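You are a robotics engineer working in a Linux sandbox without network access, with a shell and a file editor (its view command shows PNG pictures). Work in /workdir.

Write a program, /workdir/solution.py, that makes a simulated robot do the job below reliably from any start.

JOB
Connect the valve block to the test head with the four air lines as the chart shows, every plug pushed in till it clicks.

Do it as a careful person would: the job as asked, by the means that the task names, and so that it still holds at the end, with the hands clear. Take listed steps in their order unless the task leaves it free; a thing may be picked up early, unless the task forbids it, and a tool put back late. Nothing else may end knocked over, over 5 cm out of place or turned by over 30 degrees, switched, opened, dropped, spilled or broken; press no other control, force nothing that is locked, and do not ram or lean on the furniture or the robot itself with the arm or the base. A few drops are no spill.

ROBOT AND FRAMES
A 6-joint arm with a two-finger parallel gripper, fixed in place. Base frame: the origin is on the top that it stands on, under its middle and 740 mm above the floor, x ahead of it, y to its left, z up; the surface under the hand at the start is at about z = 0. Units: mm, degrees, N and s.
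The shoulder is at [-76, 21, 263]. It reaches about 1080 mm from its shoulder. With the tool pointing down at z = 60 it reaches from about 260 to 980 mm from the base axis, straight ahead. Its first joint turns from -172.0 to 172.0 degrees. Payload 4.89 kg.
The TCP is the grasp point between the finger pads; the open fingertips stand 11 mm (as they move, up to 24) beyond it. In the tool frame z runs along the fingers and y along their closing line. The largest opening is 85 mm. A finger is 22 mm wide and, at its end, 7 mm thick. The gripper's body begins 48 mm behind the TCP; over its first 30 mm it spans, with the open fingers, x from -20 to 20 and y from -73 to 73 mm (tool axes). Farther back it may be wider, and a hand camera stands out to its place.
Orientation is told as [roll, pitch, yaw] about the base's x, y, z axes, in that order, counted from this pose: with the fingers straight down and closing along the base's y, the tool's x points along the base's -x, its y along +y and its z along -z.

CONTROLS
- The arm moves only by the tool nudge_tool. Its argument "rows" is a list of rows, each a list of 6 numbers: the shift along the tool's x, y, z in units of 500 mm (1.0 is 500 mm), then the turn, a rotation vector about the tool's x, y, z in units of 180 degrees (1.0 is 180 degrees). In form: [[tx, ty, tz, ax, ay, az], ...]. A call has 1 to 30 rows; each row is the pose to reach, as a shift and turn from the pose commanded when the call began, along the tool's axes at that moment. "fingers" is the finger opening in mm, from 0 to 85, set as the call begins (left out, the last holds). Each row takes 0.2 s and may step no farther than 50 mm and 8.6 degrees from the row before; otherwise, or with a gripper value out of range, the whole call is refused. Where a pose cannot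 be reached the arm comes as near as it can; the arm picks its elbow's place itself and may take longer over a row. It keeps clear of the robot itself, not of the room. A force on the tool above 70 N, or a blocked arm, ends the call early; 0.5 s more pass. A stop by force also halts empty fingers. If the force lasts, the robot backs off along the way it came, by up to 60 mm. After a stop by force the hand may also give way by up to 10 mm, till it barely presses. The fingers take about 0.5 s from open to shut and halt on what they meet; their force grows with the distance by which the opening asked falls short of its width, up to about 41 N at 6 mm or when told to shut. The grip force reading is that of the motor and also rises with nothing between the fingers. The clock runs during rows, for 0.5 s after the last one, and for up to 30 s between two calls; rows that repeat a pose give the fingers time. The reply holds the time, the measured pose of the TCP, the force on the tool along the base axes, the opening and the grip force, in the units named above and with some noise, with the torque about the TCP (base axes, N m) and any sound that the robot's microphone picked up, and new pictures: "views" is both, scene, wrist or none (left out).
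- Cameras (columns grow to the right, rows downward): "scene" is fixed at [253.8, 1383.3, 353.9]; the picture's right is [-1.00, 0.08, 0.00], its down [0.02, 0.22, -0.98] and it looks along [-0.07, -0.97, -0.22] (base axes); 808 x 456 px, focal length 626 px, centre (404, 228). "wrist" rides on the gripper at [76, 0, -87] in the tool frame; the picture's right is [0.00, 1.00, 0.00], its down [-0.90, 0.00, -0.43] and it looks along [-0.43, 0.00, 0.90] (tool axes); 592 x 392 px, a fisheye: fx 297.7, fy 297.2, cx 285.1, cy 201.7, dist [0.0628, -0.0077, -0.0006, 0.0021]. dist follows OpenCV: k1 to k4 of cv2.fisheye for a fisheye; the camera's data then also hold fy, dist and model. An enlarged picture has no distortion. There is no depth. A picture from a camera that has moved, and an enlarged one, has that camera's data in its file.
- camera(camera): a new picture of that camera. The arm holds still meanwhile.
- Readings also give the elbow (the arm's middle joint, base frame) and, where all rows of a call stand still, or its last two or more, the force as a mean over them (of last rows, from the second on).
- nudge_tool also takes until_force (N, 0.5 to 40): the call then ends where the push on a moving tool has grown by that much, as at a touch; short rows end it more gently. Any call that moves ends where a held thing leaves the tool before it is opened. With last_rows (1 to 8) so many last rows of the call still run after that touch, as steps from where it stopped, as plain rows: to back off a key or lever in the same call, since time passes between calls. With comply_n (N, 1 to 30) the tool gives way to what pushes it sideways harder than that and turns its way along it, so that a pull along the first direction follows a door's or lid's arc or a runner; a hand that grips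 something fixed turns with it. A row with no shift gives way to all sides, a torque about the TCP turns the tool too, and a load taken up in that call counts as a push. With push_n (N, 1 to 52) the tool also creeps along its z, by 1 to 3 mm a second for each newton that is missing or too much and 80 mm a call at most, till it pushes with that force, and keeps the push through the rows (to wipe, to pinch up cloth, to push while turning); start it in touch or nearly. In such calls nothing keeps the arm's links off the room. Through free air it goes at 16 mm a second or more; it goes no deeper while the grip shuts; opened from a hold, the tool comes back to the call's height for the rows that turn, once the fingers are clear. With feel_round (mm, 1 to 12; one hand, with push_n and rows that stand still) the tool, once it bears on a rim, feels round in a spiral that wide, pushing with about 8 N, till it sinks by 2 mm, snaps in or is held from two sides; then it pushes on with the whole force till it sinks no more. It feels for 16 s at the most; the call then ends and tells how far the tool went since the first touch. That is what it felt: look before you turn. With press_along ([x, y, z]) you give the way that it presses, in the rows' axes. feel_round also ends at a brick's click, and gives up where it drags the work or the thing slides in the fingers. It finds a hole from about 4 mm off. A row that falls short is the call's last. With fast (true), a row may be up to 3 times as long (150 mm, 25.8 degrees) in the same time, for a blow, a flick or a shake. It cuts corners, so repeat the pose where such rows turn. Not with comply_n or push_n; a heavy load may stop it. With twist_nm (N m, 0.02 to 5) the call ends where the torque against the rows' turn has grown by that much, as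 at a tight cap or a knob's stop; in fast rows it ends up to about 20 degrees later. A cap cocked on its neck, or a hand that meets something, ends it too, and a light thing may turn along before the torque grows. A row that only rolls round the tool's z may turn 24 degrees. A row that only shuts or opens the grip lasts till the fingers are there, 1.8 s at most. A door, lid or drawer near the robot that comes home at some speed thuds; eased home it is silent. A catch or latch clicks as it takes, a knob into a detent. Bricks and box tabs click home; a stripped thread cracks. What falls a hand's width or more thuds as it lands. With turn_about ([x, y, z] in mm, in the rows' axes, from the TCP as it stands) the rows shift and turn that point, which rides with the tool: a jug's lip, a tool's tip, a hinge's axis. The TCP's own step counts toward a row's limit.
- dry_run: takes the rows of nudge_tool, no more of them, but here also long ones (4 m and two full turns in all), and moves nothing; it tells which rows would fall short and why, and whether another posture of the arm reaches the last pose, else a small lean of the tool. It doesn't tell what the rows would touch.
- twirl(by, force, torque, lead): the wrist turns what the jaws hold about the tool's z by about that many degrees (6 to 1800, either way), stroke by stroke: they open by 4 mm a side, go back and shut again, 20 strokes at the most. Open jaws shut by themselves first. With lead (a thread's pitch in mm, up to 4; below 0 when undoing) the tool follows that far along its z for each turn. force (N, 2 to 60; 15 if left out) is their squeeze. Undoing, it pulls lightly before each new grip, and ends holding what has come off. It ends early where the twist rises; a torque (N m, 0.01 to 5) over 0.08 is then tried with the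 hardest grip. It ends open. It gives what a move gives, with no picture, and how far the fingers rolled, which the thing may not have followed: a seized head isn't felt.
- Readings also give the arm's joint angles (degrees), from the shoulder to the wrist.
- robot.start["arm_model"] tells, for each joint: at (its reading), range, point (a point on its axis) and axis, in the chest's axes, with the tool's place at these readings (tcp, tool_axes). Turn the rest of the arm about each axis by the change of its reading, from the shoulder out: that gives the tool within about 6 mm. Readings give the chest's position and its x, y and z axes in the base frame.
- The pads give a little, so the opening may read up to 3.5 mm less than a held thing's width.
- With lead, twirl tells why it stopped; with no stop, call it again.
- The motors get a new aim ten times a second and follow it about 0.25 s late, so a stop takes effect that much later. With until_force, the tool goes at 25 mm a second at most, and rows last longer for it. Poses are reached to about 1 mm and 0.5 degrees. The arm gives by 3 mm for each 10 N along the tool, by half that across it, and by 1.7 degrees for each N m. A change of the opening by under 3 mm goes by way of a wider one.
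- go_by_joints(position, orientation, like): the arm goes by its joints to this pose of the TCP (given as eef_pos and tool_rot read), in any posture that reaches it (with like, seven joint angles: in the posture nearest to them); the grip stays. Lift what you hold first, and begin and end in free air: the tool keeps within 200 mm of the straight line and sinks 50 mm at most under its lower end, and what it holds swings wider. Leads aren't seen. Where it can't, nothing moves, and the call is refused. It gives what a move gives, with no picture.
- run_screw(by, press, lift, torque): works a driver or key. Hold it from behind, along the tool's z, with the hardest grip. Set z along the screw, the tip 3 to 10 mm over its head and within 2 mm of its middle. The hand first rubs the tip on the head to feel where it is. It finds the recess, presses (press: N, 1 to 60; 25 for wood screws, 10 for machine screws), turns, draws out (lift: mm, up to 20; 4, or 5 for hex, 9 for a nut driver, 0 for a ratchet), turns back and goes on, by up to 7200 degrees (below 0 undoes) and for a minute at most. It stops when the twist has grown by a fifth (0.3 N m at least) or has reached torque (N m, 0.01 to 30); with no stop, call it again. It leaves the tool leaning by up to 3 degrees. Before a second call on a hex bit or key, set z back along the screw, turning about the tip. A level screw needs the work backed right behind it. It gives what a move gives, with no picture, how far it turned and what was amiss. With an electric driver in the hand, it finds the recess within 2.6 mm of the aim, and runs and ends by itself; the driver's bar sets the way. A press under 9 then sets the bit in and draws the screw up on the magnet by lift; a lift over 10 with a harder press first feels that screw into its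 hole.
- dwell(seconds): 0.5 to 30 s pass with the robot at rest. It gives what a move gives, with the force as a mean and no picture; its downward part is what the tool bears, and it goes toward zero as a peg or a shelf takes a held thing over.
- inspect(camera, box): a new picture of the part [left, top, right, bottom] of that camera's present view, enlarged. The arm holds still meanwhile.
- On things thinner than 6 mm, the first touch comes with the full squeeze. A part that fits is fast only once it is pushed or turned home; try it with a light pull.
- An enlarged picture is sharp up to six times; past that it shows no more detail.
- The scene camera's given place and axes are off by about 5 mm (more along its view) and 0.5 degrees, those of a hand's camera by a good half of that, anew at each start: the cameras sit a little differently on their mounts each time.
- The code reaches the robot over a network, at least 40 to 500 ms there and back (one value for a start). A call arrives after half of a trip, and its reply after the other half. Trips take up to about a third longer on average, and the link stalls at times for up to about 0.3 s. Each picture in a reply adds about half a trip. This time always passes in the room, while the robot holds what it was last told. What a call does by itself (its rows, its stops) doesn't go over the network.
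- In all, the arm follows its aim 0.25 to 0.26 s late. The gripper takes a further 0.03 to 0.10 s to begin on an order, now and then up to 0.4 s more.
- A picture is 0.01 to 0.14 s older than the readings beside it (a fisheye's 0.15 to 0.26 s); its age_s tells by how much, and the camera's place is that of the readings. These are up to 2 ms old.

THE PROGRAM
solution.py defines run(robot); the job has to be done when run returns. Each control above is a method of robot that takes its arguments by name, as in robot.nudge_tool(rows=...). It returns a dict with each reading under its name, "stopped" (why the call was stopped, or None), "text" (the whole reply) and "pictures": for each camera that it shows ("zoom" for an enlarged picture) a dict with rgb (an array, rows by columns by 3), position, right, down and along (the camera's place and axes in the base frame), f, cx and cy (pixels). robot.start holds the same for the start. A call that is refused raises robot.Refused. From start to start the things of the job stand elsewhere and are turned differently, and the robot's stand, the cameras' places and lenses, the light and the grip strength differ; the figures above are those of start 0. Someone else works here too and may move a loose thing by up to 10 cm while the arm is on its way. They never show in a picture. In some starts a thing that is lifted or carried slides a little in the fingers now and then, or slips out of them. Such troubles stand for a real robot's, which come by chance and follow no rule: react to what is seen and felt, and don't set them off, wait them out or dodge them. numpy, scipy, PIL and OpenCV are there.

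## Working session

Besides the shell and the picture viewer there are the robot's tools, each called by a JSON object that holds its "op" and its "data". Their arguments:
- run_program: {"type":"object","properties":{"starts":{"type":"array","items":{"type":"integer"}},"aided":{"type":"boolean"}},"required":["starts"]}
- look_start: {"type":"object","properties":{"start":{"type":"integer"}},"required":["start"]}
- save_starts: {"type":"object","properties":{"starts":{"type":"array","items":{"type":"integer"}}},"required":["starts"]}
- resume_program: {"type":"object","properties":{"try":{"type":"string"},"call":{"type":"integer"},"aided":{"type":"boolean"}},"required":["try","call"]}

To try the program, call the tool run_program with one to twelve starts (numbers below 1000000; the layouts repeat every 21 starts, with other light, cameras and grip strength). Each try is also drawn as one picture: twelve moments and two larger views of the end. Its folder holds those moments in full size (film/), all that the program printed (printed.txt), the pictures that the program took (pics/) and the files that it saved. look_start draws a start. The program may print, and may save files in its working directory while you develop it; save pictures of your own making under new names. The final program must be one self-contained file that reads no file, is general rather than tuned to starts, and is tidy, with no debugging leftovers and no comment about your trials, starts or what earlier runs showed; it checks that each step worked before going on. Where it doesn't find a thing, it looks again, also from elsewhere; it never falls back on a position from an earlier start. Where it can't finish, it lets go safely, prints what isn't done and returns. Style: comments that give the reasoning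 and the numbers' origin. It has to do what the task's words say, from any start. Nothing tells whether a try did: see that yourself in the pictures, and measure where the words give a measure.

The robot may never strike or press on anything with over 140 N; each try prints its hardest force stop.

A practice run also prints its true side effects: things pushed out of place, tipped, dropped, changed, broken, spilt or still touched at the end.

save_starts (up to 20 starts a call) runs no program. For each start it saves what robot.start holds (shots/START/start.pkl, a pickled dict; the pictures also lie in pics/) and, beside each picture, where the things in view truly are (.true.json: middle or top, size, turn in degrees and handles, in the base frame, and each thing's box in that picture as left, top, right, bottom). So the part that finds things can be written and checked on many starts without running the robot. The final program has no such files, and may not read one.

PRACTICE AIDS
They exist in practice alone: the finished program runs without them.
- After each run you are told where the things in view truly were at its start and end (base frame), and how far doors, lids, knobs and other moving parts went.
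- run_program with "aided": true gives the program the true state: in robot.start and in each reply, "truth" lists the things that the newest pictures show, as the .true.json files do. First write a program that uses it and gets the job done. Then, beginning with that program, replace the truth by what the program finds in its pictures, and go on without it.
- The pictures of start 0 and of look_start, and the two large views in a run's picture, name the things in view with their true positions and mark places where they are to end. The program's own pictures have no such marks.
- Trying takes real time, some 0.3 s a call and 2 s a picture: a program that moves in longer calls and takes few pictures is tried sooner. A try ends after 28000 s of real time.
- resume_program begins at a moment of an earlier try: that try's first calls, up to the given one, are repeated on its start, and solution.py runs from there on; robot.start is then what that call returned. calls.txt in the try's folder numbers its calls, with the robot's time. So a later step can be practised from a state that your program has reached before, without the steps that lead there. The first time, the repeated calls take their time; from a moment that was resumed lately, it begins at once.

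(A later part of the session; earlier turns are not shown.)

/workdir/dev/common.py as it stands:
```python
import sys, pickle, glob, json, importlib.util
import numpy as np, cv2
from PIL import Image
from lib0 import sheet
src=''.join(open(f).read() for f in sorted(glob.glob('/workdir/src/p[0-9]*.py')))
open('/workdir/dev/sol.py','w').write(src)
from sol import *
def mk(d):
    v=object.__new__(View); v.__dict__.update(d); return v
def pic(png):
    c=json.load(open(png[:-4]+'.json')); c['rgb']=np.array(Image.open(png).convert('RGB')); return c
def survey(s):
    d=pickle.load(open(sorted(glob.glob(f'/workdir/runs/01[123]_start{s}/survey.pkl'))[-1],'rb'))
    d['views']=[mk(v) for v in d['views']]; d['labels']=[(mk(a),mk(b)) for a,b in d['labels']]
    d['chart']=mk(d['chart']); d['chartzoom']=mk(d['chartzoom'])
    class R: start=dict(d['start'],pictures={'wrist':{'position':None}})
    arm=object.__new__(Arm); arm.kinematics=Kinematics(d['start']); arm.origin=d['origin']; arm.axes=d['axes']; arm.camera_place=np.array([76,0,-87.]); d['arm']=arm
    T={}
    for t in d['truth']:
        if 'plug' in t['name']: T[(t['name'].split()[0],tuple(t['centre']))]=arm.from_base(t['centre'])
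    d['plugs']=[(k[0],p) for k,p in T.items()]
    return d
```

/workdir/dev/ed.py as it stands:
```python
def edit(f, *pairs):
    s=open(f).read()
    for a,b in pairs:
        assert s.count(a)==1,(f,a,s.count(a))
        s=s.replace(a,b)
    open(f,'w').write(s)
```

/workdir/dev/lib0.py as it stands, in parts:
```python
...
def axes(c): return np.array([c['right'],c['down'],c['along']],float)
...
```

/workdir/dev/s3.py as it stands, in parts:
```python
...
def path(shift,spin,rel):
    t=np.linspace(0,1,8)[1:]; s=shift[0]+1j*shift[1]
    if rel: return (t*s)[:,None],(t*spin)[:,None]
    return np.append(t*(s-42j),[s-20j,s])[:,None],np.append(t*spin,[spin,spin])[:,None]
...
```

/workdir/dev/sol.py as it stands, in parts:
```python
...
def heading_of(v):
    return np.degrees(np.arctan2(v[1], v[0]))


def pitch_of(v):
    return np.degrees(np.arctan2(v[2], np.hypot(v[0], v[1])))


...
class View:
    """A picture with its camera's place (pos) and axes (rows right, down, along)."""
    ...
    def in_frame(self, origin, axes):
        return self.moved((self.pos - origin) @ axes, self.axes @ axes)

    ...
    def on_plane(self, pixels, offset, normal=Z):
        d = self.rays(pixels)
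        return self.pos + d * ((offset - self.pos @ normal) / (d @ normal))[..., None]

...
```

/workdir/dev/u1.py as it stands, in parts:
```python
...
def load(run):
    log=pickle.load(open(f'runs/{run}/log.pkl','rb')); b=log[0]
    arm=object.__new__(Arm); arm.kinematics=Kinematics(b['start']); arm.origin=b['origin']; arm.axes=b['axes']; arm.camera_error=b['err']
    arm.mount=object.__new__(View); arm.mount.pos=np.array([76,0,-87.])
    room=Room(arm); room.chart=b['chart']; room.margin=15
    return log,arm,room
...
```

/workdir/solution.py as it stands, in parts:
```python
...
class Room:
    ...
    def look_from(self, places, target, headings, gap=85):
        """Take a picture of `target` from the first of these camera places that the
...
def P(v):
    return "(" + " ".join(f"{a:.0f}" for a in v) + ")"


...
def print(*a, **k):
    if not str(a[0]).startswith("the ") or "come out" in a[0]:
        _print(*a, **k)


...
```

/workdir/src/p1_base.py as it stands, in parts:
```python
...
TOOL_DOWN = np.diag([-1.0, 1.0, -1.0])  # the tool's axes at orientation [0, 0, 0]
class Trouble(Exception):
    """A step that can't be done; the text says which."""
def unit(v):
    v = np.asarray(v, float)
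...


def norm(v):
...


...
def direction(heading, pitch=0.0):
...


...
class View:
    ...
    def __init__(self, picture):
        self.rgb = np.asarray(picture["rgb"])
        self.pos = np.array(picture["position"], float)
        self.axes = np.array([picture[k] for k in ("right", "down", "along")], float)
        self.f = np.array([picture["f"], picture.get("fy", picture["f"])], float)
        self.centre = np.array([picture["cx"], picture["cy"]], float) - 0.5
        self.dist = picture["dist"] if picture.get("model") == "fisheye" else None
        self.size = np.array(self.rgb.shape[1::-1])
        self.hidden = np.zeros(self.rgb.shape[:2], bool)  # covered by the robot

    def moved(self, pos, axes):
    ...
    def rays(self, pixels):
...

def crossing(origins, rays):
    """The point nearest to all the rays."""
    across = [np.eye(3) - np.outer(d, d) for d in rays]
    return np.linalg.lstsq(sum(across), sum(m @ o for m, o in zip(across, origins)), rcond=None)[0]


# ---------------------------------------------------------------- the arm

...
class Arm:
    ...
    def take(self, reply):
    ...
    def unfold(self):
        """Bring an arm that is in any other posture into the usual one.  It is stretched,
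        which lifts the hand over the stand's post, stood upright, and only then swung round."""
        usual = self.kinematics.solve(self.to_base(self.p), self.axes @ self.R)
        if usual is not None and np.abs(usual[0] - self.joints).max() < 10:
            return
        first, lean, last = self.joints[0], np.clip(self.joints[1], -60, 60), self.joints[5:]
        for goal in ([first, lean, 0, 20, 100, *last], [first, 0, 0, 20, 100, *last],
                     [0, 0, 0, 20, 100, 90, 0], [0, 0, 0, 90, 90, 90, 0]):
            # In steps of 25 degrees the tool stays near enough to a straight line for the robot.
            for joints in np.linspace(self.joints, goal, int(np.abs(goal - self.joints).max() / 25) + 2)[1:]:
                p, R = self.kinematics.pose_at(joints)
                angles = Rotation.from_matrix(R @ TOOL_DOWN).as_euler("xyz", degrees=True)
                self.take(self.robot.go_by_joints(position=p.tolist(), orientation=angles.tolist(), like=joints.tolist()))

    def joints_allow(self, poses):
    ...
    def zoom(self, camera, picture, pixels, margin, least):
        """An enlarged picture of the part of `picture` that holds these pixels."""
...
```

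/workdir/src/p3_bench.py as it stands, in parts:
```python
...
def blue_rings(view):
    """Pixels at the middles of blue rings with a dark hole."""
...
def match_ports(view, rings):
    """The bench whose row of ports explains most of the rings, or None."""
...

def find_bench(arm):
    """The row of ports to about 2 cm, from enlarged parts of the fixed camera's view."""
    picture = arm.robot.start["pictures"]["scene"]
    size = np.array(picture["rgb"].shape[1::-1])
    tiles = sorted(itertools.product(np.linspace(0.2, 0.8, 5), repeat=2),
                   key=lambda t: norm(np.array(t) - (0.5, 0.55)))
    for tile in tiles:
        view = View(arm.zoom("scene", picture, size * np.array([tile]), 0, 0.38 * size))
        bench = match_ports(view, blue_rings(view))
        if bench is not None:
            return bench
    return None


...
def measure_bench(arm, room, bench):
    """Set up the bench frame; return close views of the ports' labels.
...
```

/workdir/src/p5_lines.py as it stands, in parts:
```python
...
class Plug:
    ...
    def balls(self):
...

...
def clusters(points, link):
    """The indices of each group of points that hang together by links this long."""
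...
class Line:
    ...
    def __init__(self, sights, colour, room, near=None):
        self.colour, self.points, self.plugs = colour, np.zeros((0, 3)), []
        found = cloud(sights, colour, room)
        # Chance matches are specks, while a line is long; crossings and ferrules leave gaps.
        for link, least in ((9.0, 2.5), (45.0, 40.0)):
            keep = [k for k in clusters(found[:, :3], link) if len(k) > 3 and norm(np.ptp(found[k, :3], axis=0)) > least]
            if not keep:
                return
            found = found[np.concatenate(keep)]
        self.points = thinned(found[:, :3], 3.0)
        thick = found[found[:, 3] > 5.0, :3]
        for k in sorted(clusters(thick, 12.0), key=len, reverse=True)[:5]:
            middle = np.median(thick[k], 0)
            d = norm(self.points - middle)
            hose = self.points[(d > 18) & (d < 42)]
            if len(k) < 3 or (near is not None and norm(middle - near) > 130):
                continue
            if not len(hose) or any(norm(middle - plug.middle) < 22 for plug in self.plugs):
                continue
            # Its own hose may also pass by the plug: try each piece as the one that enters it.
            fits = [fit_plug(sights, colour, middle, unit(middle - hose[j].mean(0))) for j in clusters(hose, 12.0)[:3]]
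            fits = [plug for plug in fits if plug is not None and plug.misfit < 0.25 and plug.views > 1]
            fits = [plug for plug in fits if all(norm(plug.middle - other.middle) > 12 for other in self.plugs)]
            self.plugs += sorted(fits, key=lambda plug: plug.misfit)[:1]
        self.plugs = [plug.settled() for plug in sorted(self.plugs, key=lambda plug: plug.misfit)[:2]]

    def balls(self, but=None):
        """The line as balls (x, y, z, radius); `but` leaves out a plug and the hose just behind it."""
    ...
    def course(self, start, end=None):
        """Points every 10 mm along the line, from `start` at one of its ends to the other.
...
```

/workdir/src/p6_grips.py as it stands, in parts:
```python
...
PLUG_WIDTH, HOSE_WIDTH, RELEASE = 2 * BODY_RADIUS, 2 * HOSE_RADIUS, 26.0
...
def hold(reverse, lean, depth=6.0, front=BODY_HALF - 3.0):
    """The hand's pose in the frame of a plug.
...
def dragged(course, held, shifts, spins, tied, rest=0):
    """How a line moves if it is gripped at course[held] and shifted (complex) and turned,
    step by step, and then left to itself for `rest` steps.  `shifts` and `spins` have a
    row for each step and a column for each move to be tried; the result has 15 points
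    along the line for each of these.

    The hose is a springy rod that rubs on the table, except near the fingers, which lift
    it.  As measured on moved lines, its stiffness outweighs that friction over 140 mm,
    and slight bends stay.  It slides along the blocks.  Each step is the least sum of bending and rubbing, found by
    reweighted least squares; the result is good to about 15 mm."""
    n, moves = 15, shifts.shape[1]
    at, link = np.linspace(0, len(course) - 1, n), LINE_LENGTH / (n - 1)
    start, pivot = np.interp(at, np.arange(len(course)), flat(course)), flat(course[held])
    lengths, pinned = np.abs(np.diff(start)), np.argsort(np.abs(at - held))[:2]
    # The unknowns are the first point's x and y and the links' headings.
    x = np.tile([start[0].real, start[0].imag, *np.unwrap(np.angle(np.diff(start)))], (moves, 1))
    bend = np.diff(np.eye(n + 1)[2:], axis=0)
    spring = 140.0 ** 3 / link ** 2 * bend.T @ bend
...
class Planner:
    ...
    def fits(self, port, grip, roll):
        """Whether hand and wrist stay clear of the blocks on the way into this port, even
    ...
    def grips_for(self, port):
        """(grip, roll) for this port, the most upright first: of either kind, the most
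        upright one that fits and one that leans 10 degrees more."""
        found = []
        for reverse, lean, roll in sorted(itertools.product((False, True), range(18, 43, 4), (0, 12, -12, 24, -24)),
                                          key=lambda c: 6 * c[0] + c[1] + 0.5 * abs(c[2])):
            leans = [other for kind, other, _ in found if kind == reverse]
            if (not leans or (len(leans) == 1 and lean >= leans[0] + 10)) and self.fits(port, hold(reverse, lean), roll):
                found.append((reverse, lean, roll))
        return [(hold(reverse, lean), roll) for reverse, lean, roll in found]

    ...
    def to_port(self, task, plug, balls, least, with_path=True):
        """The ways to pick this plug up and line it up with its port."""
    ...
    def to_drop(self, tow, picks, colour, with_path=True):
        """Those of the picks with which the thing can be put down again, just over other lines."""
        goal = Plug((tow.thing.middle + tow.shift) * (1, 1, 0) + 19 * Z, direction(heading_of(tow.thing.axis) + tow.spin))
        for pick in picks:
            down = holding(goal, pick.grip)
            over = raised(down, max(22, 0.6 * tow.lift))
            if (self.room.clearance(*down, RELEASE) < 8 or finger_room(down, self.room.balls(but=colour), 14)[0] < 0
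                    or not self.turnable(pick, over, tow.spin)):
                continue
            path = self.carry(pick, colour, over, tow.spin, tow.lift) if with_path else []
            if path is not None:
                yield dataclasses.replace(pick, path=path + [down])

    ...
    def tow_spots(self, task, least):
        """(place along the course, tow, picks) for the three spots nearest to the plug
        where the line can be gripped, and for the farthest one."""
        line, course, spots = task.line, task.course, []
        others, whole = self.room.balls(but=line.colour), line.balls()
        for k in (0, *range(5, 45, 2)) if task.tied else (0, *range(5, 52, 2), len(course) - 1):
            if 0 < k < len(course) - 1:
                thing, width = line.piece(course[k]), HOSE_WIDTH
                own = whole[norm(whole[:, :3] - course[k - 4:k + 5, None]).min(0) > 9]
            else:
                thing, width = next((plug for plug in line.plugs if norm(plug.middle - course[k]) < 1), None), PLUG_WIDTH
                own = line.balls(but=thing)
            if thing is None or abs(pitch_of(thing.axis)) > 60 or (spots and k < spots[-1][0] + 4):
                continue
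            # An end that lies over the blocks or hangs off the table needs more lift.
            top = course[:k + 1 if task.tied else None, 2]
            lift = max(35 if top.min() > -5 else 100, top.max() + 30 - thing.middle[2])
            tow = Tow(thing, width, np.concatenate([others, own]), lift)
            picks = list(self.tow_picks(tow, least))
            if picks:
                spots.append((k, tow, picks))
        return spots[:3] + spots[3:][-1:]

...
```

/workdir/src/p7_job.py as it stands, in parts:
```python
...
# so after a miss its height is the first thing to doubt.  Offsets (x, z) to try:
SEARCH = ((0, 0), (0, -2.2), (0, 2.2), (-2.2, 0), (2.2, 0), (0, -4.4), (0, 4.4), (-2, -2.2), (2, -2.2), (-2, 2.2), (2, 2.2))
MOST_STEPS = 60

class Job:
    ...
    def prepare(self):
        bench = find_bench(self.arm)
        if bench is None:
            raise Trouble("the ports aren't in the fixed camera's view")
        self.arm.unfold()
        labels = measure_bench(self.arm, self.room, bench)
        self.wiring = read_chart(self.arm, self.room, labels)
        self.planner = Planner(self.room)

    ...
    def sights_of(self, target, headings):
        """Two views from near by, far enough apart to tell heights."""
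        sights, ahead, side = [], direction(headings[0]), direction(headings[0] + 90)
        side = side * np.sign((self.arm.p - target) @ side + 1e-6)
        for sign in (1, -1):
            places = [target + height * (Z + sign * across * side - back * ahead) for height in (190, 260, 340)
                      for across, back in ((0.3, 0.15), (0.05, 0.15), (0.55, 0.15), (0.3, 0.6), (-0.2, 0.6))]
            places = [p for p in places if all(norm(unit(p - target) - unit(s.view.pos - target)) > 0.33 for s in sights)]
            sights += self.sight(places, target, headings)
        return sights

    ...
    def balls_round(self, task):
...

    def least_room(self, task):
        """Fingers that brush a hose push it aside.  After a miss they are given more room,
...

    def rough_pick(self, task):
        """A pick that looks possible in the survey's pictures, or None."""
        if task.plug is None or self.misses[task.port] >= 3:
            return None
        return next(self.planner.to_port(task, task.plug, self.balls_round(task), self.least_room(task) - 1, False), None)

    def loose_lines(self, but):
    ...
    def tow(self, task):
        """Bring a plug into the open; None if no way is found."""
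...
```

{"op": "run_program", "data": {"starts": [2139,2102,56,2117,2127,69,2162,2126,2137,2144]}}

```text
start 2139: the program ran to its end; ended at 25 s after 19 calls; force stops 0; side effects: none; picture: runs/042_start2139/film.png
truly, at the start (base frame, mm): blue air line middle [450.0, 235.0, 4.0]; blue air plug middle [722.0, 192.0, 7.0], turned 83.0 degrees; blue air plug middle [178.0, 280.0, 7.0], turned 84.0 degrees; yellow air line middle [579.0, 257.0, 10.0]; yellow air plug middle [847.0, 327.0, 7.0], turned -79.0 degrees; yellow air plug middle [309.0, 204.0, 7.0], turned 97.0 degrees; green air line middle [581.0, 290.0, 4.0]; green air plug middle [850.0, 237.0, 7.0], turned 84.0 degrees; green air plug middle [314.0, 360.0, 7.0], turned 74.0 degrees; red air line middle [405.0, 329.0, 6.0]; red air plug middle [675.0, 274.0, 7.0], turned -106.0 degrees; red air plug middle [133.0, 380.0, 8.0], turned 96.0 degrees
truly, at the end (base frame, mm): blue air line middle [450.0, 235.0, 4.0]; blue air plug middle [722.0, 192.0, 7.0], turned 83.0 degrees; blue air plug middle [178.0, 280.0, 7.0], turned 84.0 degrees; yellow air line middle [579.0, 257.0, 10.0]; yellow air plug middle [847.0, 327.0, 7.0], turned -79.0 degrees; yellow air plug middle [309.0, 204.0, 7.0], turned 97.0 degrees; green air line middle [581.0, 290.0, 4.0]; green air plug middle [850.0, 237.0, 7.0], turned 84.0 degrees; green air plug middle [314.0, 360.0, 7.0], turned 74.0 degrees; red air line middle [405.0, 329.0, 6.0]; red air plug middle [675.0, 274.0, 7.0], turned -106.0 degrees; red air plug middle [133.0, 380.0, 8.0], turned 96.0 degrees; air line chart middle [847.0, -47.0, 133.0], turned -158.0 degrees
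rough [615.9 189.5  48.7 179.8] calls 1 t 0.0
bench [624.5 185.4   0. ] -179.97 [ 0.86  3.    0.22 -0.05  0.    0.13] {'r': (3, 5), 'g': (2, 7), 'y': (1, 4), 'b': (0, 6)}
stopped: too many steps have failed

start 2102: the program ran to its end; ended at 20 s after 19 calls; force stops 0; side effects: none; picture: runs/042_start2102/film.png
truly, at the start (base frame, mm): blue air line middle [399.0, 326.0, 5.0]; blue air plug middle [662.0, 244.0, 7.0], turned -110.0 degrees; blue air plug middle [129.0, 369.0, 7.0], turned 88.0 degrees; yellow air line middle [512.0, 342.0, 4.0]; yellow air plug middle [784.0, 372.0, 7.0], turned -78.0 degrees; yellow air plug middle [241.0, 379.0, 8.0], turned 130.0 degrees; green air line middle [303.0, 256.0, 4.0]; green air plug middle [580.0, 243.0, 7.0], turned 84.0 degrees; green air plug middle [27.0, 267.0, 7.0], turned 86.0 degrees; red air line middle [491.0, 420.0, 4.0]; red air plug middle [767.0, 438.0, 7.0], turned 91.0 degrees; red air plug middle [214.0, 412.0, 7.0], turned -91.0 degrees
truly, at the end (base frame, mm): blue air line middle [399.0, 326.0, 5.0]; blue air plug middle [662.0, 244.0, 7.0], turned -110.0 degrees; blue air plug middle [129.0, 369.0, 7.0], turned 88.0 degrees; yellow air line middle [512.0, 342.0, 4.0]; yellow air plug middle [784.0, 372.0, 7.0], turned -78.0 degrees; yellow air plug middle [241.0, 379.0, 8.0], turned 130.0 degrees; green air line middle [303.0, 256.0, 4.0]; green air plug middle [580.0, 243.0, 7.0], turned 84.0 degrees; green air plug middle [27.0, 267.0, 7.0], turned 86.0 degrees; red air line middle [491.0, 420.0, 4.0]; red air plug middle [767.0, 438.0, 7.0], turned 91.0 degrees; red air plug middle [214.0, 412.0, 7.0], turned -91.0 degrees; air line chart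 middle [801.0, 39.0, 133.0], turned -156.0 degrees
rough [ 572.1  237.5   25.5 -179.6] calls 1 t 0.0
bench [575.2 235.    0. ] -179.97 [ 0.41  1.57  6.96 -0.03 -0.01  0.18] {'r': (3, 5), 'g': (2, 7), 'y': (1, 4), 'b': (0, 6)}
stopped: too many steps have failed

start 56: the program ran to its end; ended at 24 s after 20 calls; force stops 0; side effects: none; picture: runs/042_start56/film.png
truly, at the start (base frame, mm): blue air line middle [315.0, -526.0, 4.0]; blue air plug middle [270.0, -799.0, 7.0], turned 173.0 degrees; blue air plug middle [395.0, -263.0, 7.0], turned 155.0 degrees; yellow air line middle [494.0, -396.0, 4.0]; yellow air plug middle [495.0, -672.0, 7.0], turned -172.0 degrees; yellow air plug middle [494.0, -119.0, 7.0], turned -2.0 degrees; green air line middle [370.0, -526.0, 5.0]; green air plug middle [388.0, -802.0, 7.0], turned -179.0 degrees; green air plug middle [314.0, -258.0, 8.0], turned 36.0 degrees; red air line middle [439.0, -491.0, 4.0]; red air plug middle [448.0, -767.0, 7.0], turned -1.0 degrees; red air plug middle [430.0, -214.0, 7.0], turned -177.0 degrees; air line chart middle [44.0, -855.0, 133.0], turned 114.0 degrees
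truly, at the end (base frame, mm): blue air line middle [315.0, -526.0, 4.0]; blue air plug middle [270.0, -799.0, 7.0], turned 173.0 degrees; blue air plug middle [395.0, -263.0, 7.0], turned 155.0 degrees; yellow air line middle [494.0, -396.0, 4.0]; yellow air plug middle [495.0, -672.0, 7.0], turned -172.0 degrees; yellow air plug middle [494.0, -119.0, 7.0], turned -2.0 degrees; green air line middle [370.0, -526.0, 5.0]; green air plug middle [388.0, -802.0, 7.0], turned -179.0 degrees; green air plug middle [314.0, -258.0, 8.0], turned 36.0 degrees; red air line middle [439.0, -491.0, 4.0]; red air plug middle [448.0, -767.0, 7.0], turned -1.0 degrees; red air plug middle [430.0, -214.0, 7.0], turned -177.0 degrees; air line chart middle [44.0, -855.0, 133.0], turned 114.0 degrees
rough [ 287.9 -636.9   35.3   90.3] calls 1 t 0.0
bench [ 285.5 -625.4    0. ] 90.12 [ 0.18  0.18  2.34  0.15 -0.14 -0.14] {'r': (3, 5), 'g': (2, 7), 'y': (1, 4), 'b': (0, 6)}
stopped: too many steps have failed

start 2117: the program ran to its end; ended at 11 s after 25 calls; force stops 0; side effects: none; picture: runs/042_start2117/film.png
truly, at the start (base frame, mm): blue air line middle [520.0, 344.0, 4.0]; blue air plug middle [795.0, 338.0, 7.0], turned 93.0 degrees; blue air plug middle [246.0, 337.0, 7.0], turned 96.0 degrees; yellow air line middle [676.0, 357.0, 27.0]; yellow air plug middle [925.0, 444.0, 7.0], turned -86.0 degrees; yellow air plug middle [496.0, 176.0, 74.0], turned -162.0 degrees; green air line middle [515.0, 282.0, 4.0]; green air plug middle [791.0, 271.0, 7.0], turned 80.0 degrees; green air plug middle [239.0, 293.0, 7.0], turned 84.0 degrees; red air line middle [468.0, 307.0, 35.0]; red air plug middle [370.0, 243.0, 13.0], turned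 130.0 degrees; red air plug middle [300.0, 403.0, 8.0], turned -110.0 degrees
truly, at the end (base frame, mm): blue air line middle [520.0, 344.0, 4.0]; blue air plug middle [795.0, 338.0, 7.0], turned 93.0 degrees; blue air plug middle [246.0, 337.0, 7.0], turned 96.0 degrees; yellow air line middle [676.0, 357.0, 27.0]; yellow air plug middle [925.0, 444.0, 7.0], turned -86.0 degrees; yellow air plug middle [496.0, 176.0, 74.0], turned -162.0 degrees; green air line middle [515.0, 282.0, 4.0]; green air plug middle [791.0, 271.0, 7.0], turned 80.0 degrees; green air plug middle [239.0, 293.0, 7.0], turned 84.0 degrees; red air line middle [468.0, 307.0, 35.0]; red air plug middle [370.0, 243.0, 13.0], turned 130.0 degrees; red air plug middle [300.0, 403.0, 8.0], turned -110.0 degrees
rough None calls 1 t 0.0
stopped: the ports aren't in the fixed camera's view

start 2127: the program ran to its end; ended at 36 s after 25 calls; force stops 0; side effects: none; picture: runs/042_start2127/film.png
truly, at the start (base frame, mm): blue air line middle [352.0, -385.0, 36.0]; blue air plug middle [197.0, -572.0, 96.0], turned -66.0 degrees; blue air plug middle [401.0, -125.0, 7.0], turned 174.0 degrees; yellow air line middle [494.0, -506.0, 4.0]; yellow air plug middle [510.0, -782.0, 7.0], turned -169.0 degrees; yellow air plug middle [480.0, -230.0, 7.0], turned 1.0 degrees; green air line middle [319.0, -395.0, 4.0]; green air plug middle [349.0, -670.0, 7.0], turned -4.0 degrees; green air plug middle [290.0, -120.0, 7.0], turned 2.0 degrees; red air line middle [375.0, -513.0, 4.0]; red air plug middle [423.0, -785.0, 7.0], turned 4.0 degrees; red air plug middle [328.0, -241.0, 7.0], turned -168.0 degrees
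truly, at the end (base frame, mm): blue air line middle [352.0, -385.0, 36.0]; blue air plug middle [197.0, -572.0, 96.0], turned -66.0 degrees; blue air plug middle [401.0, -125.0, 7.0], turned 174.0 degrees; yellow air line middle [494.0, -506.0, 4.0]; yellow air plug middle [510.0, -782.0, 7.0], turned -169.0 degrees; yellow air plug middle [480.0, -230.0, 7.0], turned 1.0 degrees; green air line middle [319.0, -395.0, 4.0]; green air plug middle [349.0, -670.0, 7.0], turned -4.0 degrees; green air plug middle [290.0, -120.0, 7.0], turned 2.0 degrees; red air line middle [375.0, -513.0, 4.0]; red air plug middle [423.0, -785.0, 7.0], turned 4.0 degrees; red air plug middle [328.0, -241.0, 7.0], turned -168.0 degrees; air line chart middle [82.0, -814.0, 133.0], turned 118.0 degrees
rough [ 276.6 -581.6   28.7   89.7] calls 1 t 0.0
bench [ 284.7 -575.     0. ] 90.09 [-0.37 -3.27  6.57 -0.22 -0.22  0.  ] {'r': (3, 5), 'g': (2, 7), 'y': (1, 4), 'b': (0, 6)}
stopped: too many steps have failed

start 69: the program ran to its end; ended at 31 s after 21 calls; force stops 0; side effects: none; picture: runs/042_start69/film.png
truly, at the start (base frame, mm): blue air line middle [353.0, -385.0, 36.0]; blue air plug middle [198.0, -572.0, 96.0], turned -66.0 degrees; blue air plug middle [402.0, -125.0, 7.0], turned 174.0 degrees; yellow air line middle [496.0, -506.0, 4.0]; yellow air plug middle [511.0, -782.0, 7.0], turned -169.0 degrees; yellow air plug middle [481.0, -230.0, 7.0], turned 1.0 degrees; green air line middle [320.0, -395.0, 4.0]; green air plug middle [350.0, -670.0, 7.0], turned -4.0 degrees; green air plug middle [291.0, -120.0, 7.0], turned 2.0 degrees; red air line middle [376.0, -513.0, 4.0]; red air plug middle [424.0, -785.0, 7.0], turned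 4.0 degrees; red air plug middle [329.0, -241.0, 7.0], turned -168.0 degrees; air line chart middle [83.0, -814.0, 133.0], turned 118.0 degrees
truly, at the end (base frame, mm): blue air line middle [353.0, -385.0, 36.0]; blue air plug middle [198.0, -572.0, 96.0], turned -66.0 degrees; blue air plug middle [402.0, -125.0, 7.0], turned 174.0 degrees; yellow air line middle [496.0, -506.0, 4.0]; yellow air plug middle [511.0, -782.0, 7.0], turned -169.0 degrees; yellow air plug middle [481.0, -230.0, 7.0], turned 1.0 degrees; green air line middle [320.0, -395.0, 4.0]; green air plug middle [350.0, -670.0, 7.0], turned -4.0 degrees; green air plug middle [291.0, -120.0, 7.0], turned 2.0 degrees; red air line middle [376.0, -513.0, 4.0]; red air plug middle [424.0, -785.0, 7.0], turned 4.0 degrees; red air plug middle [329.0, -241.0, 7.0], turned -168.0 degrees; air line chart middle [83.0, -814.0, 133.0], turned 118.0 degrees
rough [ 280.9 -563.2   59.7   89.3] calls 1 t 0.0
bench [ 285.4 -575.2    0. ] 90.05 [-2.64  1.   -3.34 -0.18  0.05  0.12] {'r': (3, 5), 'g': (2, 7), 'y': (1, 4), 'b': (0, 6)}
stopped: too many steps have failed

start 2162: the program ran to its end; ended at 28 s after 20 calls; force stops 0; side effects: none; picture: runs/042_start2162/film.png
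truly, at the start (base frame, mm): blue air line middle [598.0, 192.0, 6.0]; blue air plug middle [868.0, 248.0, 8.0], turned 115.0 degrees; blue air plug middle [326.0, 144.0, 8.0], turned -97.0 degrees; yellow air line middle [589.0, 351.0, 4.0]; yellow air plug middle [865.0, 365.0, 7.0], turned -80.0 degrees; yellow air plug middle [312.0, 338.0, 7.0], turned 91.0 degrees; green air line middle [590.0, 219.0, 5.0]; green air plug middle [859.0, 175.0, 7.0], turned -107.0 degrees; green air plug middle [328.0, 176.0, 7.0], turned 115.0 degrees; red air line middle [516.0, 203.0, 5.0]; red air plug middle [786.0, 148.0, 7.0], turned 80.0 degrees; red air plug middle [245.0, 244.0, 7.0], turned -93.0 degrees
truly, at the end (base frame, mm): blue air line middle [598.0, 192.0, 6.0]; blue air plug middle [868.0, 248.0, 8.0], turned 115.0 degrees; blue air plug middle [326.0, 144.0, 8.0], turned -97.0 degrees; yellow air line middle [589.0, 351.0, 4.0]; yellow air plug middle [865.0, 365.0, 7.0], turned -80.0 degrees; yellow air plug middle [312.0, 338.0, 7.0], turned 91.0 degrees; green air line middle [590.0, 219.0, 5.0]; green air plug middle [859.0, 175.0, 7.0], turned -107.0 degrees; green air plug middle [328.0, 176.0, 7.0], turned 115.0 degrees; red air line middle [516.0, 203.0, 5.0]; red air plug middle [786.0, 148.0, 7.0], turned 80.0 degrees; red air plug middle [245.0, 244.0, 7.0], turned -93.0 degrees; air line chart middle [965.0, -70.0, 133.0], turned -151.0 degrees
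rough [714.8 132.4  37.3 179.5] calls 1 t 0.0
bench [724.9 135.9   0. ] -179.98 [ 1.28  0.53 -5.31 -0.28  0.04  0.22] {'r': (3, 5), 'g': (2, 7), 'y': (1, 4), 'b': (0, 6)}
stopped: too many steps have failed

start 2126: the program ran to its end; ended at 23 s after 19 calls; force stops 0; side effects: none; picture: runs/042_start2126/film.png
truly, at the start (base frame, mm): blue air line middle [414.0, 246.0, 4.0]; blue air plug middle [690.0, 266.0, 7.0], turned 91.0 degrees; blue air plug middle [138.0, 226.0, 7.0], turned 93.0 degrees; yellow air line middle [427.0, 338.0, 4.0]; yellow air plug middle [685.0, 411.0, 7.0], turned 118.0 degrees; yellow air plug middle [152.0, 324.0, 7.0], turned 89.0 degrees; green air line middle [574.0, 301.0, 4.0]; green air plug middle [851.0, 289.0, 7.0], turned 83.0 degrees; green air plug middle [298.0, 318.0, 7.0], turned -95.0 degrees; red air line middle [495.0, 340.0, 5.0]; red air plug middle [770.0, 324.0, 7.0], turned -93.0 degrees; red air plug middle [219.0, 356.0, 7.0], turned 89.0 degrees
truly, at the end (base frame, mm): blue air line middle [414.0, 246.0, 4.0]; blue air plug middle [690.0, 266.0, 7.0], turned 91.0 degrees; blue air plug middle [138.0, 226.0, 7.0], turned 93.0 degrees; yellow air line middle [427.0, 338.0, 4.0]; yellow air plug middle [685.0, 411.0, 7.0], turned 118.0 degrees; yellow air plug middle [152.0, 324.0, 7.0], turned 89.0 degrees; green air line middle [574.0, 301.0, 4.0]; green air plug middle [851.0, 289.0, 7.0], turned 83.0 degrees; green air plug middle [298.0, 318.0, 7.0], turned -95.0 degrees; red air line middle [495.0, 340.0, 5.0]; red air plug middle [770.0, 324.0, 7.0], turned -93.0 degrees; red air plug middle [219.0, 356.0, 7.0], turned 89.0 degrees; air line chart middle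 [889.0, -29.0, 133.0], turned -161.0 degrees
rough [672.6 179.4  38.3 179.9] calls 1 t 0.0
bench [675.  185.3   0. ] -179.91 [ 1.31 -1.26 -1.12 -0.12 -0.14  0.05] {'r': (3, 5), 'g': (2, 7), 'y': (1, 4), 'b': (0, 6)}
stopped: too many steps have failed

start 2137: the program ran to its end; ended at 27 s after 20 calls; force stops 0; side effects: none; picture: runs/042_start2137/film.png
truly, at the start (base frame, mm): blue air line middle [452.0, -563.0, 4.0]; blue air plug middle [402.0, -835.0, 7.0], turned -19.0 degrees; blue air plug middle [519.0, -295.0, 7.0], turned -21.0 degrees; yellow air line middle [422.0, -415.0, 4.0]; yellow air plug middle [407.0, -691.0, 7.0], turned -6.0 degrees; yellow air plug middle [435.0, -138.0, 7.0], turned -7.0 degrees; green air line middle [313.0, -610.0, 4.0]; green air plug middle [273.0, -884.0, 7.0], turned -17.0 degrees; green air plug middle [353.0, -336.0, 7.0], turned -11.0 degrees; red air line middle [480.0, -538.0, 8.0]; red air plug middle [507.0, -814.0, 7.0], turned 3.0 degrees; red air plug middle [442.0, -263.0, 7.0], turned -175.0 degrees
truly, at the end (base frame, mm): blue air line middle [452.0, -563.0, 4.0]; blue air plug middle [402.0, -835.0, 7.0], turned -19.0 degrees; blue air plug middle [519.0, -295.0, 7.0], turned -21.0 degrees; yellow air line middle [422.0, -415.0, 4.0]; yellow air plug middle [407.0, -691.0, 7.0], turned -6.0 degrees; yellow air plug middle [435.0, -138.0, 7.0], turned -7.0 degrees; green air line middle [313.0, -610.0, 4.0]; green air plug middle [273.0, -884.0, 7.0], turned -17.0 degrees; green air plug middle [353.0, -336.0, 7.0], turned -11.0 degrees; red air line middle [480.0, -538.0, 8.0]; red air plug middle [507.0, -814.0, 7.0], turned 3.0 degrees; red air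 plug middle [442.0, -263.0, 7.0], turned -175.0 degrees; air line chart middle [63.0, -884.0, 133.0], turned 108.0 degrees
rough [ 300.6 -683.3   54.1   90. ] calls 1 t 0.0
bench [ 285.5 -675.5    0. ] 90.11 [ 2.   -0.2   3.94  0.06 -0.01 -0.29] {'r': (3, 5), 'g': (2, 7), 'y': (1, 4), 'b': (0, 6)}
stopped: too many steps have failed

start 2144: the program ran to its end; ended at 28 s after 19 calls; force stops 0; side effects: none; picture: runs/042_start2144/film.png
truly, at the start (base frame, mm): blue air line middle [399.0, 326.0, 5.0]; blue air plug middle [662.0, 244.0, 7.0], turned -110.0 degrees; blue air plug middle [129.0, 369.0, 7.0], turned 88.0 degrees; yellow air line middle [512.0, 342.0, 4.0]; yellow air plug middle [784.0, 372.0, 7.0], turned -78.0 degrees; yellow air plug middle [241.0, 379.0, 8.0], turned 130.0 degrees; green air line middle [303.0, 256.0, 4.0]; green air plug middle [580.0, 243.0, 7.0], turned 84.0 degrees; green air plug middle [27.0, 267.0, 7.0], turned 86.0 degrees; red air line middle [491.0, 420.0, 4.0]; red air plug middle [767.0, 438.0, 7.0], turned 91.0 degrees; red air plug middle [214.0, 412.0, 7.0], turned -91.0 degrees
truly, at the end (base frame, mm): blue air line middle [399.0, 326.0, 5.0]; blue air plug middle [662.0, 244.0, 7.0], turned -110.0 degrees; blue air plug middle [129.0, 369.0, 7.0], turned 88.0 degrees; yellow air line middle [512.0, 342.0, 4.0]; yellow air plug middle [784.0, 372.0, 7.0], turned -78.0 degrees; yellow air plug middle [241.0, 379.0, 8.0], turned 130.0 degrees; green air line middle [303.0, 256.0, 4.0]; green air plug middle [580.0, 243.0, 7.0], turned 84.0 degrees; green air plug middle [27.0, 267.0, 7.0], turned 86.0 degrees; red air line middle [491.0, 420.0, 4.0]; red air plug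 middle [767.0, 438.0, 7.0], turned 91.0 degrees; red air plug middle [214.0, 412.0, 7.0], turned -91.0 degrees; air line chart middle [801.0, 39.0, 133.0], turned -156.0 degrees
rough [579.3 231.9  34.7 179.8] calls 1 t 0.0
bench [574.7 235.2   0. ] 179.97 [ 1.92  0.53  1.99 -0.06  0.18  0.29] {'r': (3, 5), 'g': (2, 7), 'y': (1, 4), 'b': (0, 6)}
stopped: too many steps have failed
```

```bash
cd /workdir && cat > dev/v8.py <<'E'
from u1 import *
np.set_printoptions(precision=0,suppress=True,linewidth=170)
frames=pickle.load(open('dev/frames.pkl','rb')); T=[]
for d in glob.glob('shots/*/start.pkl'):
    s=int(d.split('/')[1]); st=pickle.load(open(d,'rb'))
    v=View(st['pictures']['scene']).in_frame(*frames[s%21]); T.append([*v.on_plane(v.centre,80.0),*v.on_plane(v.centre,110.0),pitch_of(v.axes[2]),heading_of(v.axes[2])])
T=np.array(T); print(np.percentile(T,[0,5,50,95,100],axis=0)); print(T[T[:,-1]>100])
E
python dev/v8.py; python -c "
from PIL import Image
print(Image.open('runs/042_start2117/pics/001_zoom.png').size, Image.open('runs/042_start2144/pics/005_zoom.png').size)"
```

```text
[[  -2. -192.   80.   58. -208.  110.  -28.   30.]
 [ 116. -143.   80.   93. -170.  110.  -27.   34.]
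 [ 197.  100.   80.  147.   28.  110.  -18.   53.]
 [ 357.  295.   80.  268.  176.  110.  -11.  160.]
 [ 492.  416.   80.  359.  255.  110.  -10.  172.]]
[[  65. -166.   80.  129. -175.  110.  -25.  172.]
 [  52. -143.   80.  160. -172.  110.  -15.  165.]
 [  34. -158.   80.  115. -170.  110.  -20.  172.]
 [  34. -154.   80.  151. -172.  110.  -14.  171.]
 [  47. -159.   80.  130. -173.  110.  -20.  171.]
 [  -2. -158.   80.   83. -172.  110.  -19.  170.]
 [ 127. -181.   80.  210. -193.  110.  -20.  171.]
 [ 180. -192.   80.  237. -208.  110.  -27.  165.]
 [ 223. -151.   80.  286. -174.  110.  -24.  160.]]
(808, 456) (592, 592)
```

```bash
cd /workdir && cat > dev/e1.py <<'E'
import sys; sys.path.insert(0,'dev')
from ed import edit
edit('src/p3_bench.py',
('''def find_bench(arm):
    """The row of ports to about 2 cm, from enlarged parts of the fixed camera's view."""
    picture = arm.robot.start["pictures"]["scene"]
    size = np.array(picture["rgb"].shape[1::-1])
    tiles = sorted(itertools.product(np.linspace(0.2, 0.8, 5), repeat=2),
                   key=lambda t: norm(np.array(t) - (0.5, 0.55)))
    for tile in tiles:
        view = View(arm.zoom("scene", picture, size * np.array([tile]), 0, 0.38 * size))
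        bench = match_ports(view, blue_rings(view))
        if bench is not None:
            return bench
    return None
''','''def scan_for_ports(arm, camera, picture, share):
    """The row of ports to about 2 cm, from enlarged parts of a camera's view, each this
    share of its width; None if it isn't there."""
    size = np.array(picture["rgb"].shape[1::-1])
    tiles = itertools.product(np.linspace(0.2, 0.8, 5), np.linspace(0.3, 0.7, 3))
    for tile in sorted(tiles, key=lambda t: norm(np.array(t) - (0.5, 0.55))):
        view = View(arm.zoom(camera, picture, size * np.array([tile]), 0, share * size))
        bench = match_ports(view, blue_rings(view))
        if bench is not None:
            return bench
    return None


def find_bench(arm, room):
    """The row of ports, roughly.  Hoses can hide it from the fixed camera; then the hand's
    camera looks where that one aims, from its side of the bench and high over the chart."""
    picture = arm.robot.start["pictures"]["scene"]
    bench = scan_for_ports(arm, "scene", picture, 0.38)
    if bench is not None:
        return bench
    fixed = View(picture)
    aim = fixed.on_plane(fixed.centre, 110.0) * (1, 1, 0)
    for ahead, aside in itertools.product((0, -150, 150), (-45, 45, 0)):
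        heading = heading_of(fixed.axes[2]) + aside
        target = aim + ahead * direction(heading)
        places = [target - back * direction(heading) + 450 * Z for back in (330, 250, 170)]
        if room.look_from(places, target, (heading, heading - 20, heading + 20)) is not None:
            bench = scan_for_ports(arm, "wrist", arm.picture, 0.45)
            if bench is not None:
                return bench
    raise Trouble("neither camera finds the ports")
'''))
edit('src/p7_job.py',
('''        bench = find_bench(self.arm)
        if bench is None:
            raise Trouble("the ports aren't in the fixed camera's view")
        self.arm.unfold()
        labels = measure_bench(self.arm, self.room, bench)
''','''        self.arm.unfold()
        labels = measure_bench(self.arm, self.room, find_bench(self.arm, self.room))
'''),
('''SEARCH = ((0, 0), (0, -2.2), (0, 2.2), (-2.2, 0), (2.2, 0), (0, -4.4), (0, 4.4), (-2, -2.2), (2, -2.2), (-2, 2.2), (2, 2.2))''',
'''SEARCH = ((0, 0), (0, -2.2), (0, 2.2), (-2.2, 0), (2.2, 0), (0, -4.4), (0, 4.4),
          (-2, -2.2), (2, -2.2), (-2, 2.2), (2, 2.2))'''),
('''            places = [p for p in places if all(norm(unit(p - target) - unit(s.view.pos - target)) > 0.33 for s in sights)]
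''','''            for earlier in sights:
                places = [p for p in places if norm(unit(p - target) - unit(earlier.view.pos - target)) > 0.33]
'''),
('''        return next(self.planner.to_port(task, task.plug, self.balls_round(task), self.least_room(task) - 1, False), None)
''','''        picks = self.planner.to_port(task, task.plug, self.balls_round(task), self.least_room(task) - 1, False)
        return next(picks, None)
'''))
edit('src/p1_base.py',
('''        self.hidden = np.zeros(self.rgb.shape[:2], bool)  # covered by the robot
''',''),
('''def crossing(origins, rays):
    """The point nearest to all the rays."""
    across = [np.eye(3) - np.outer(d, d) for d in rays]
    return np.linalg.lstsq(sum(across), sum(m @ o for m, o in zip(across, origins)), rcond=None)[0]


''',''),
('''                angles = Rotation.from_matrix(R @ TOOL_DOWN).as_euler("xyz", degrees=True)
                self.take(self.robot.go_by_joints(position=p.tolist(), orientation=angles.tolist(), like=joints.tolist()))
''','''                angles = Rotation.from_matrix(R @ TOOL_DOWN).as_euler("xyz", degrees=True).tolist()
                self.take(self.robot.go_by_joints(position=p.tolist(), orientation=angles, like=joints.tolist()))
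'''))
edit('src/p5_lines.py',
('''            keep = [k for k in clusters(found[:, :3], link) if len(k) > 3 and norm(np.ptp(found[k, :3], axis=0)) > least]
''','''            points = found[:, :3]
            keep = [k for k in clusters(points, link) if len(k) > 3 and norm(np.ptp(points[k], axis=0)) > least]
'''))
edit('src/p6_grips.py',
('''            if (not leans or (len(leans) == 1 and lean >= leans[0] + 10)) and self.fits(port, hold(reverse, lean), roll):
''','''            wanted = not leans or (len(leans) == 1 and lean >= leans[0] + 10)
            if wanted and self.fits(port, hold(reverse, lean), roll):
'''),
('''        goal = Plug((tow.thing.middle + tow.shift) * (1, 1, 0) + 19 * Z, direction(heading_of(tow.thing.axis) + tow.spin))
''','''        place, heading = (tow.thing.middle + tow.shift) * (1, 1, 0), heading_of(tow.thing.axis) + tow.spin
        goal = Plug(place + 19 * Z, direction(heading))
'''),
('''                thing, width = next((plug for plug in line.plugs if norm(plug.middle - course[k]) < 1), None), PLUG_WIDTH
                own = line.balls(but=thing)
''','''                thing = next((plug for plug in line.plugs if norm(plug.middle - course[k]) < 1), None)
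                width, own = PLUG_WIDTH, line.balls(but=thing)
'''),
('''    and slight bends stay.  It slides along the blocks.  Each step is the least sum of bending and rubbing, found by
    reweighted least squares; the result is good to about 15 mm."""''','''    and slight bends stay.  It slides along the blocks.  Each step is the least sum of
    bending and rubbing, found by reweighted least squares; it is good to about 15 mm."""'''))
E
python dev/e1.py; cat > dev/x_prep.py <<'E'


_find, _scan = find_bench, scan_for_ports


def find_bench(*a):
    r = _find(*a)
    print("rough", None if r is None else r.round(1), "t", a[0].reply["t"])
    return r


def scan_for_ports(arm, camera, *a):
    r = None if camera == "scene" and BLIND else _scan(arm, camera, *a)
    print("scan", camera, P(arm.p), r is not None)
    return r


BLIND = True
MOST_STEPS = 0
Job.report = lambda self: None
E
cat src/p*.py dev/x_v2.py dev/x_prep.py > solution.py
```

```text
(no output)
```

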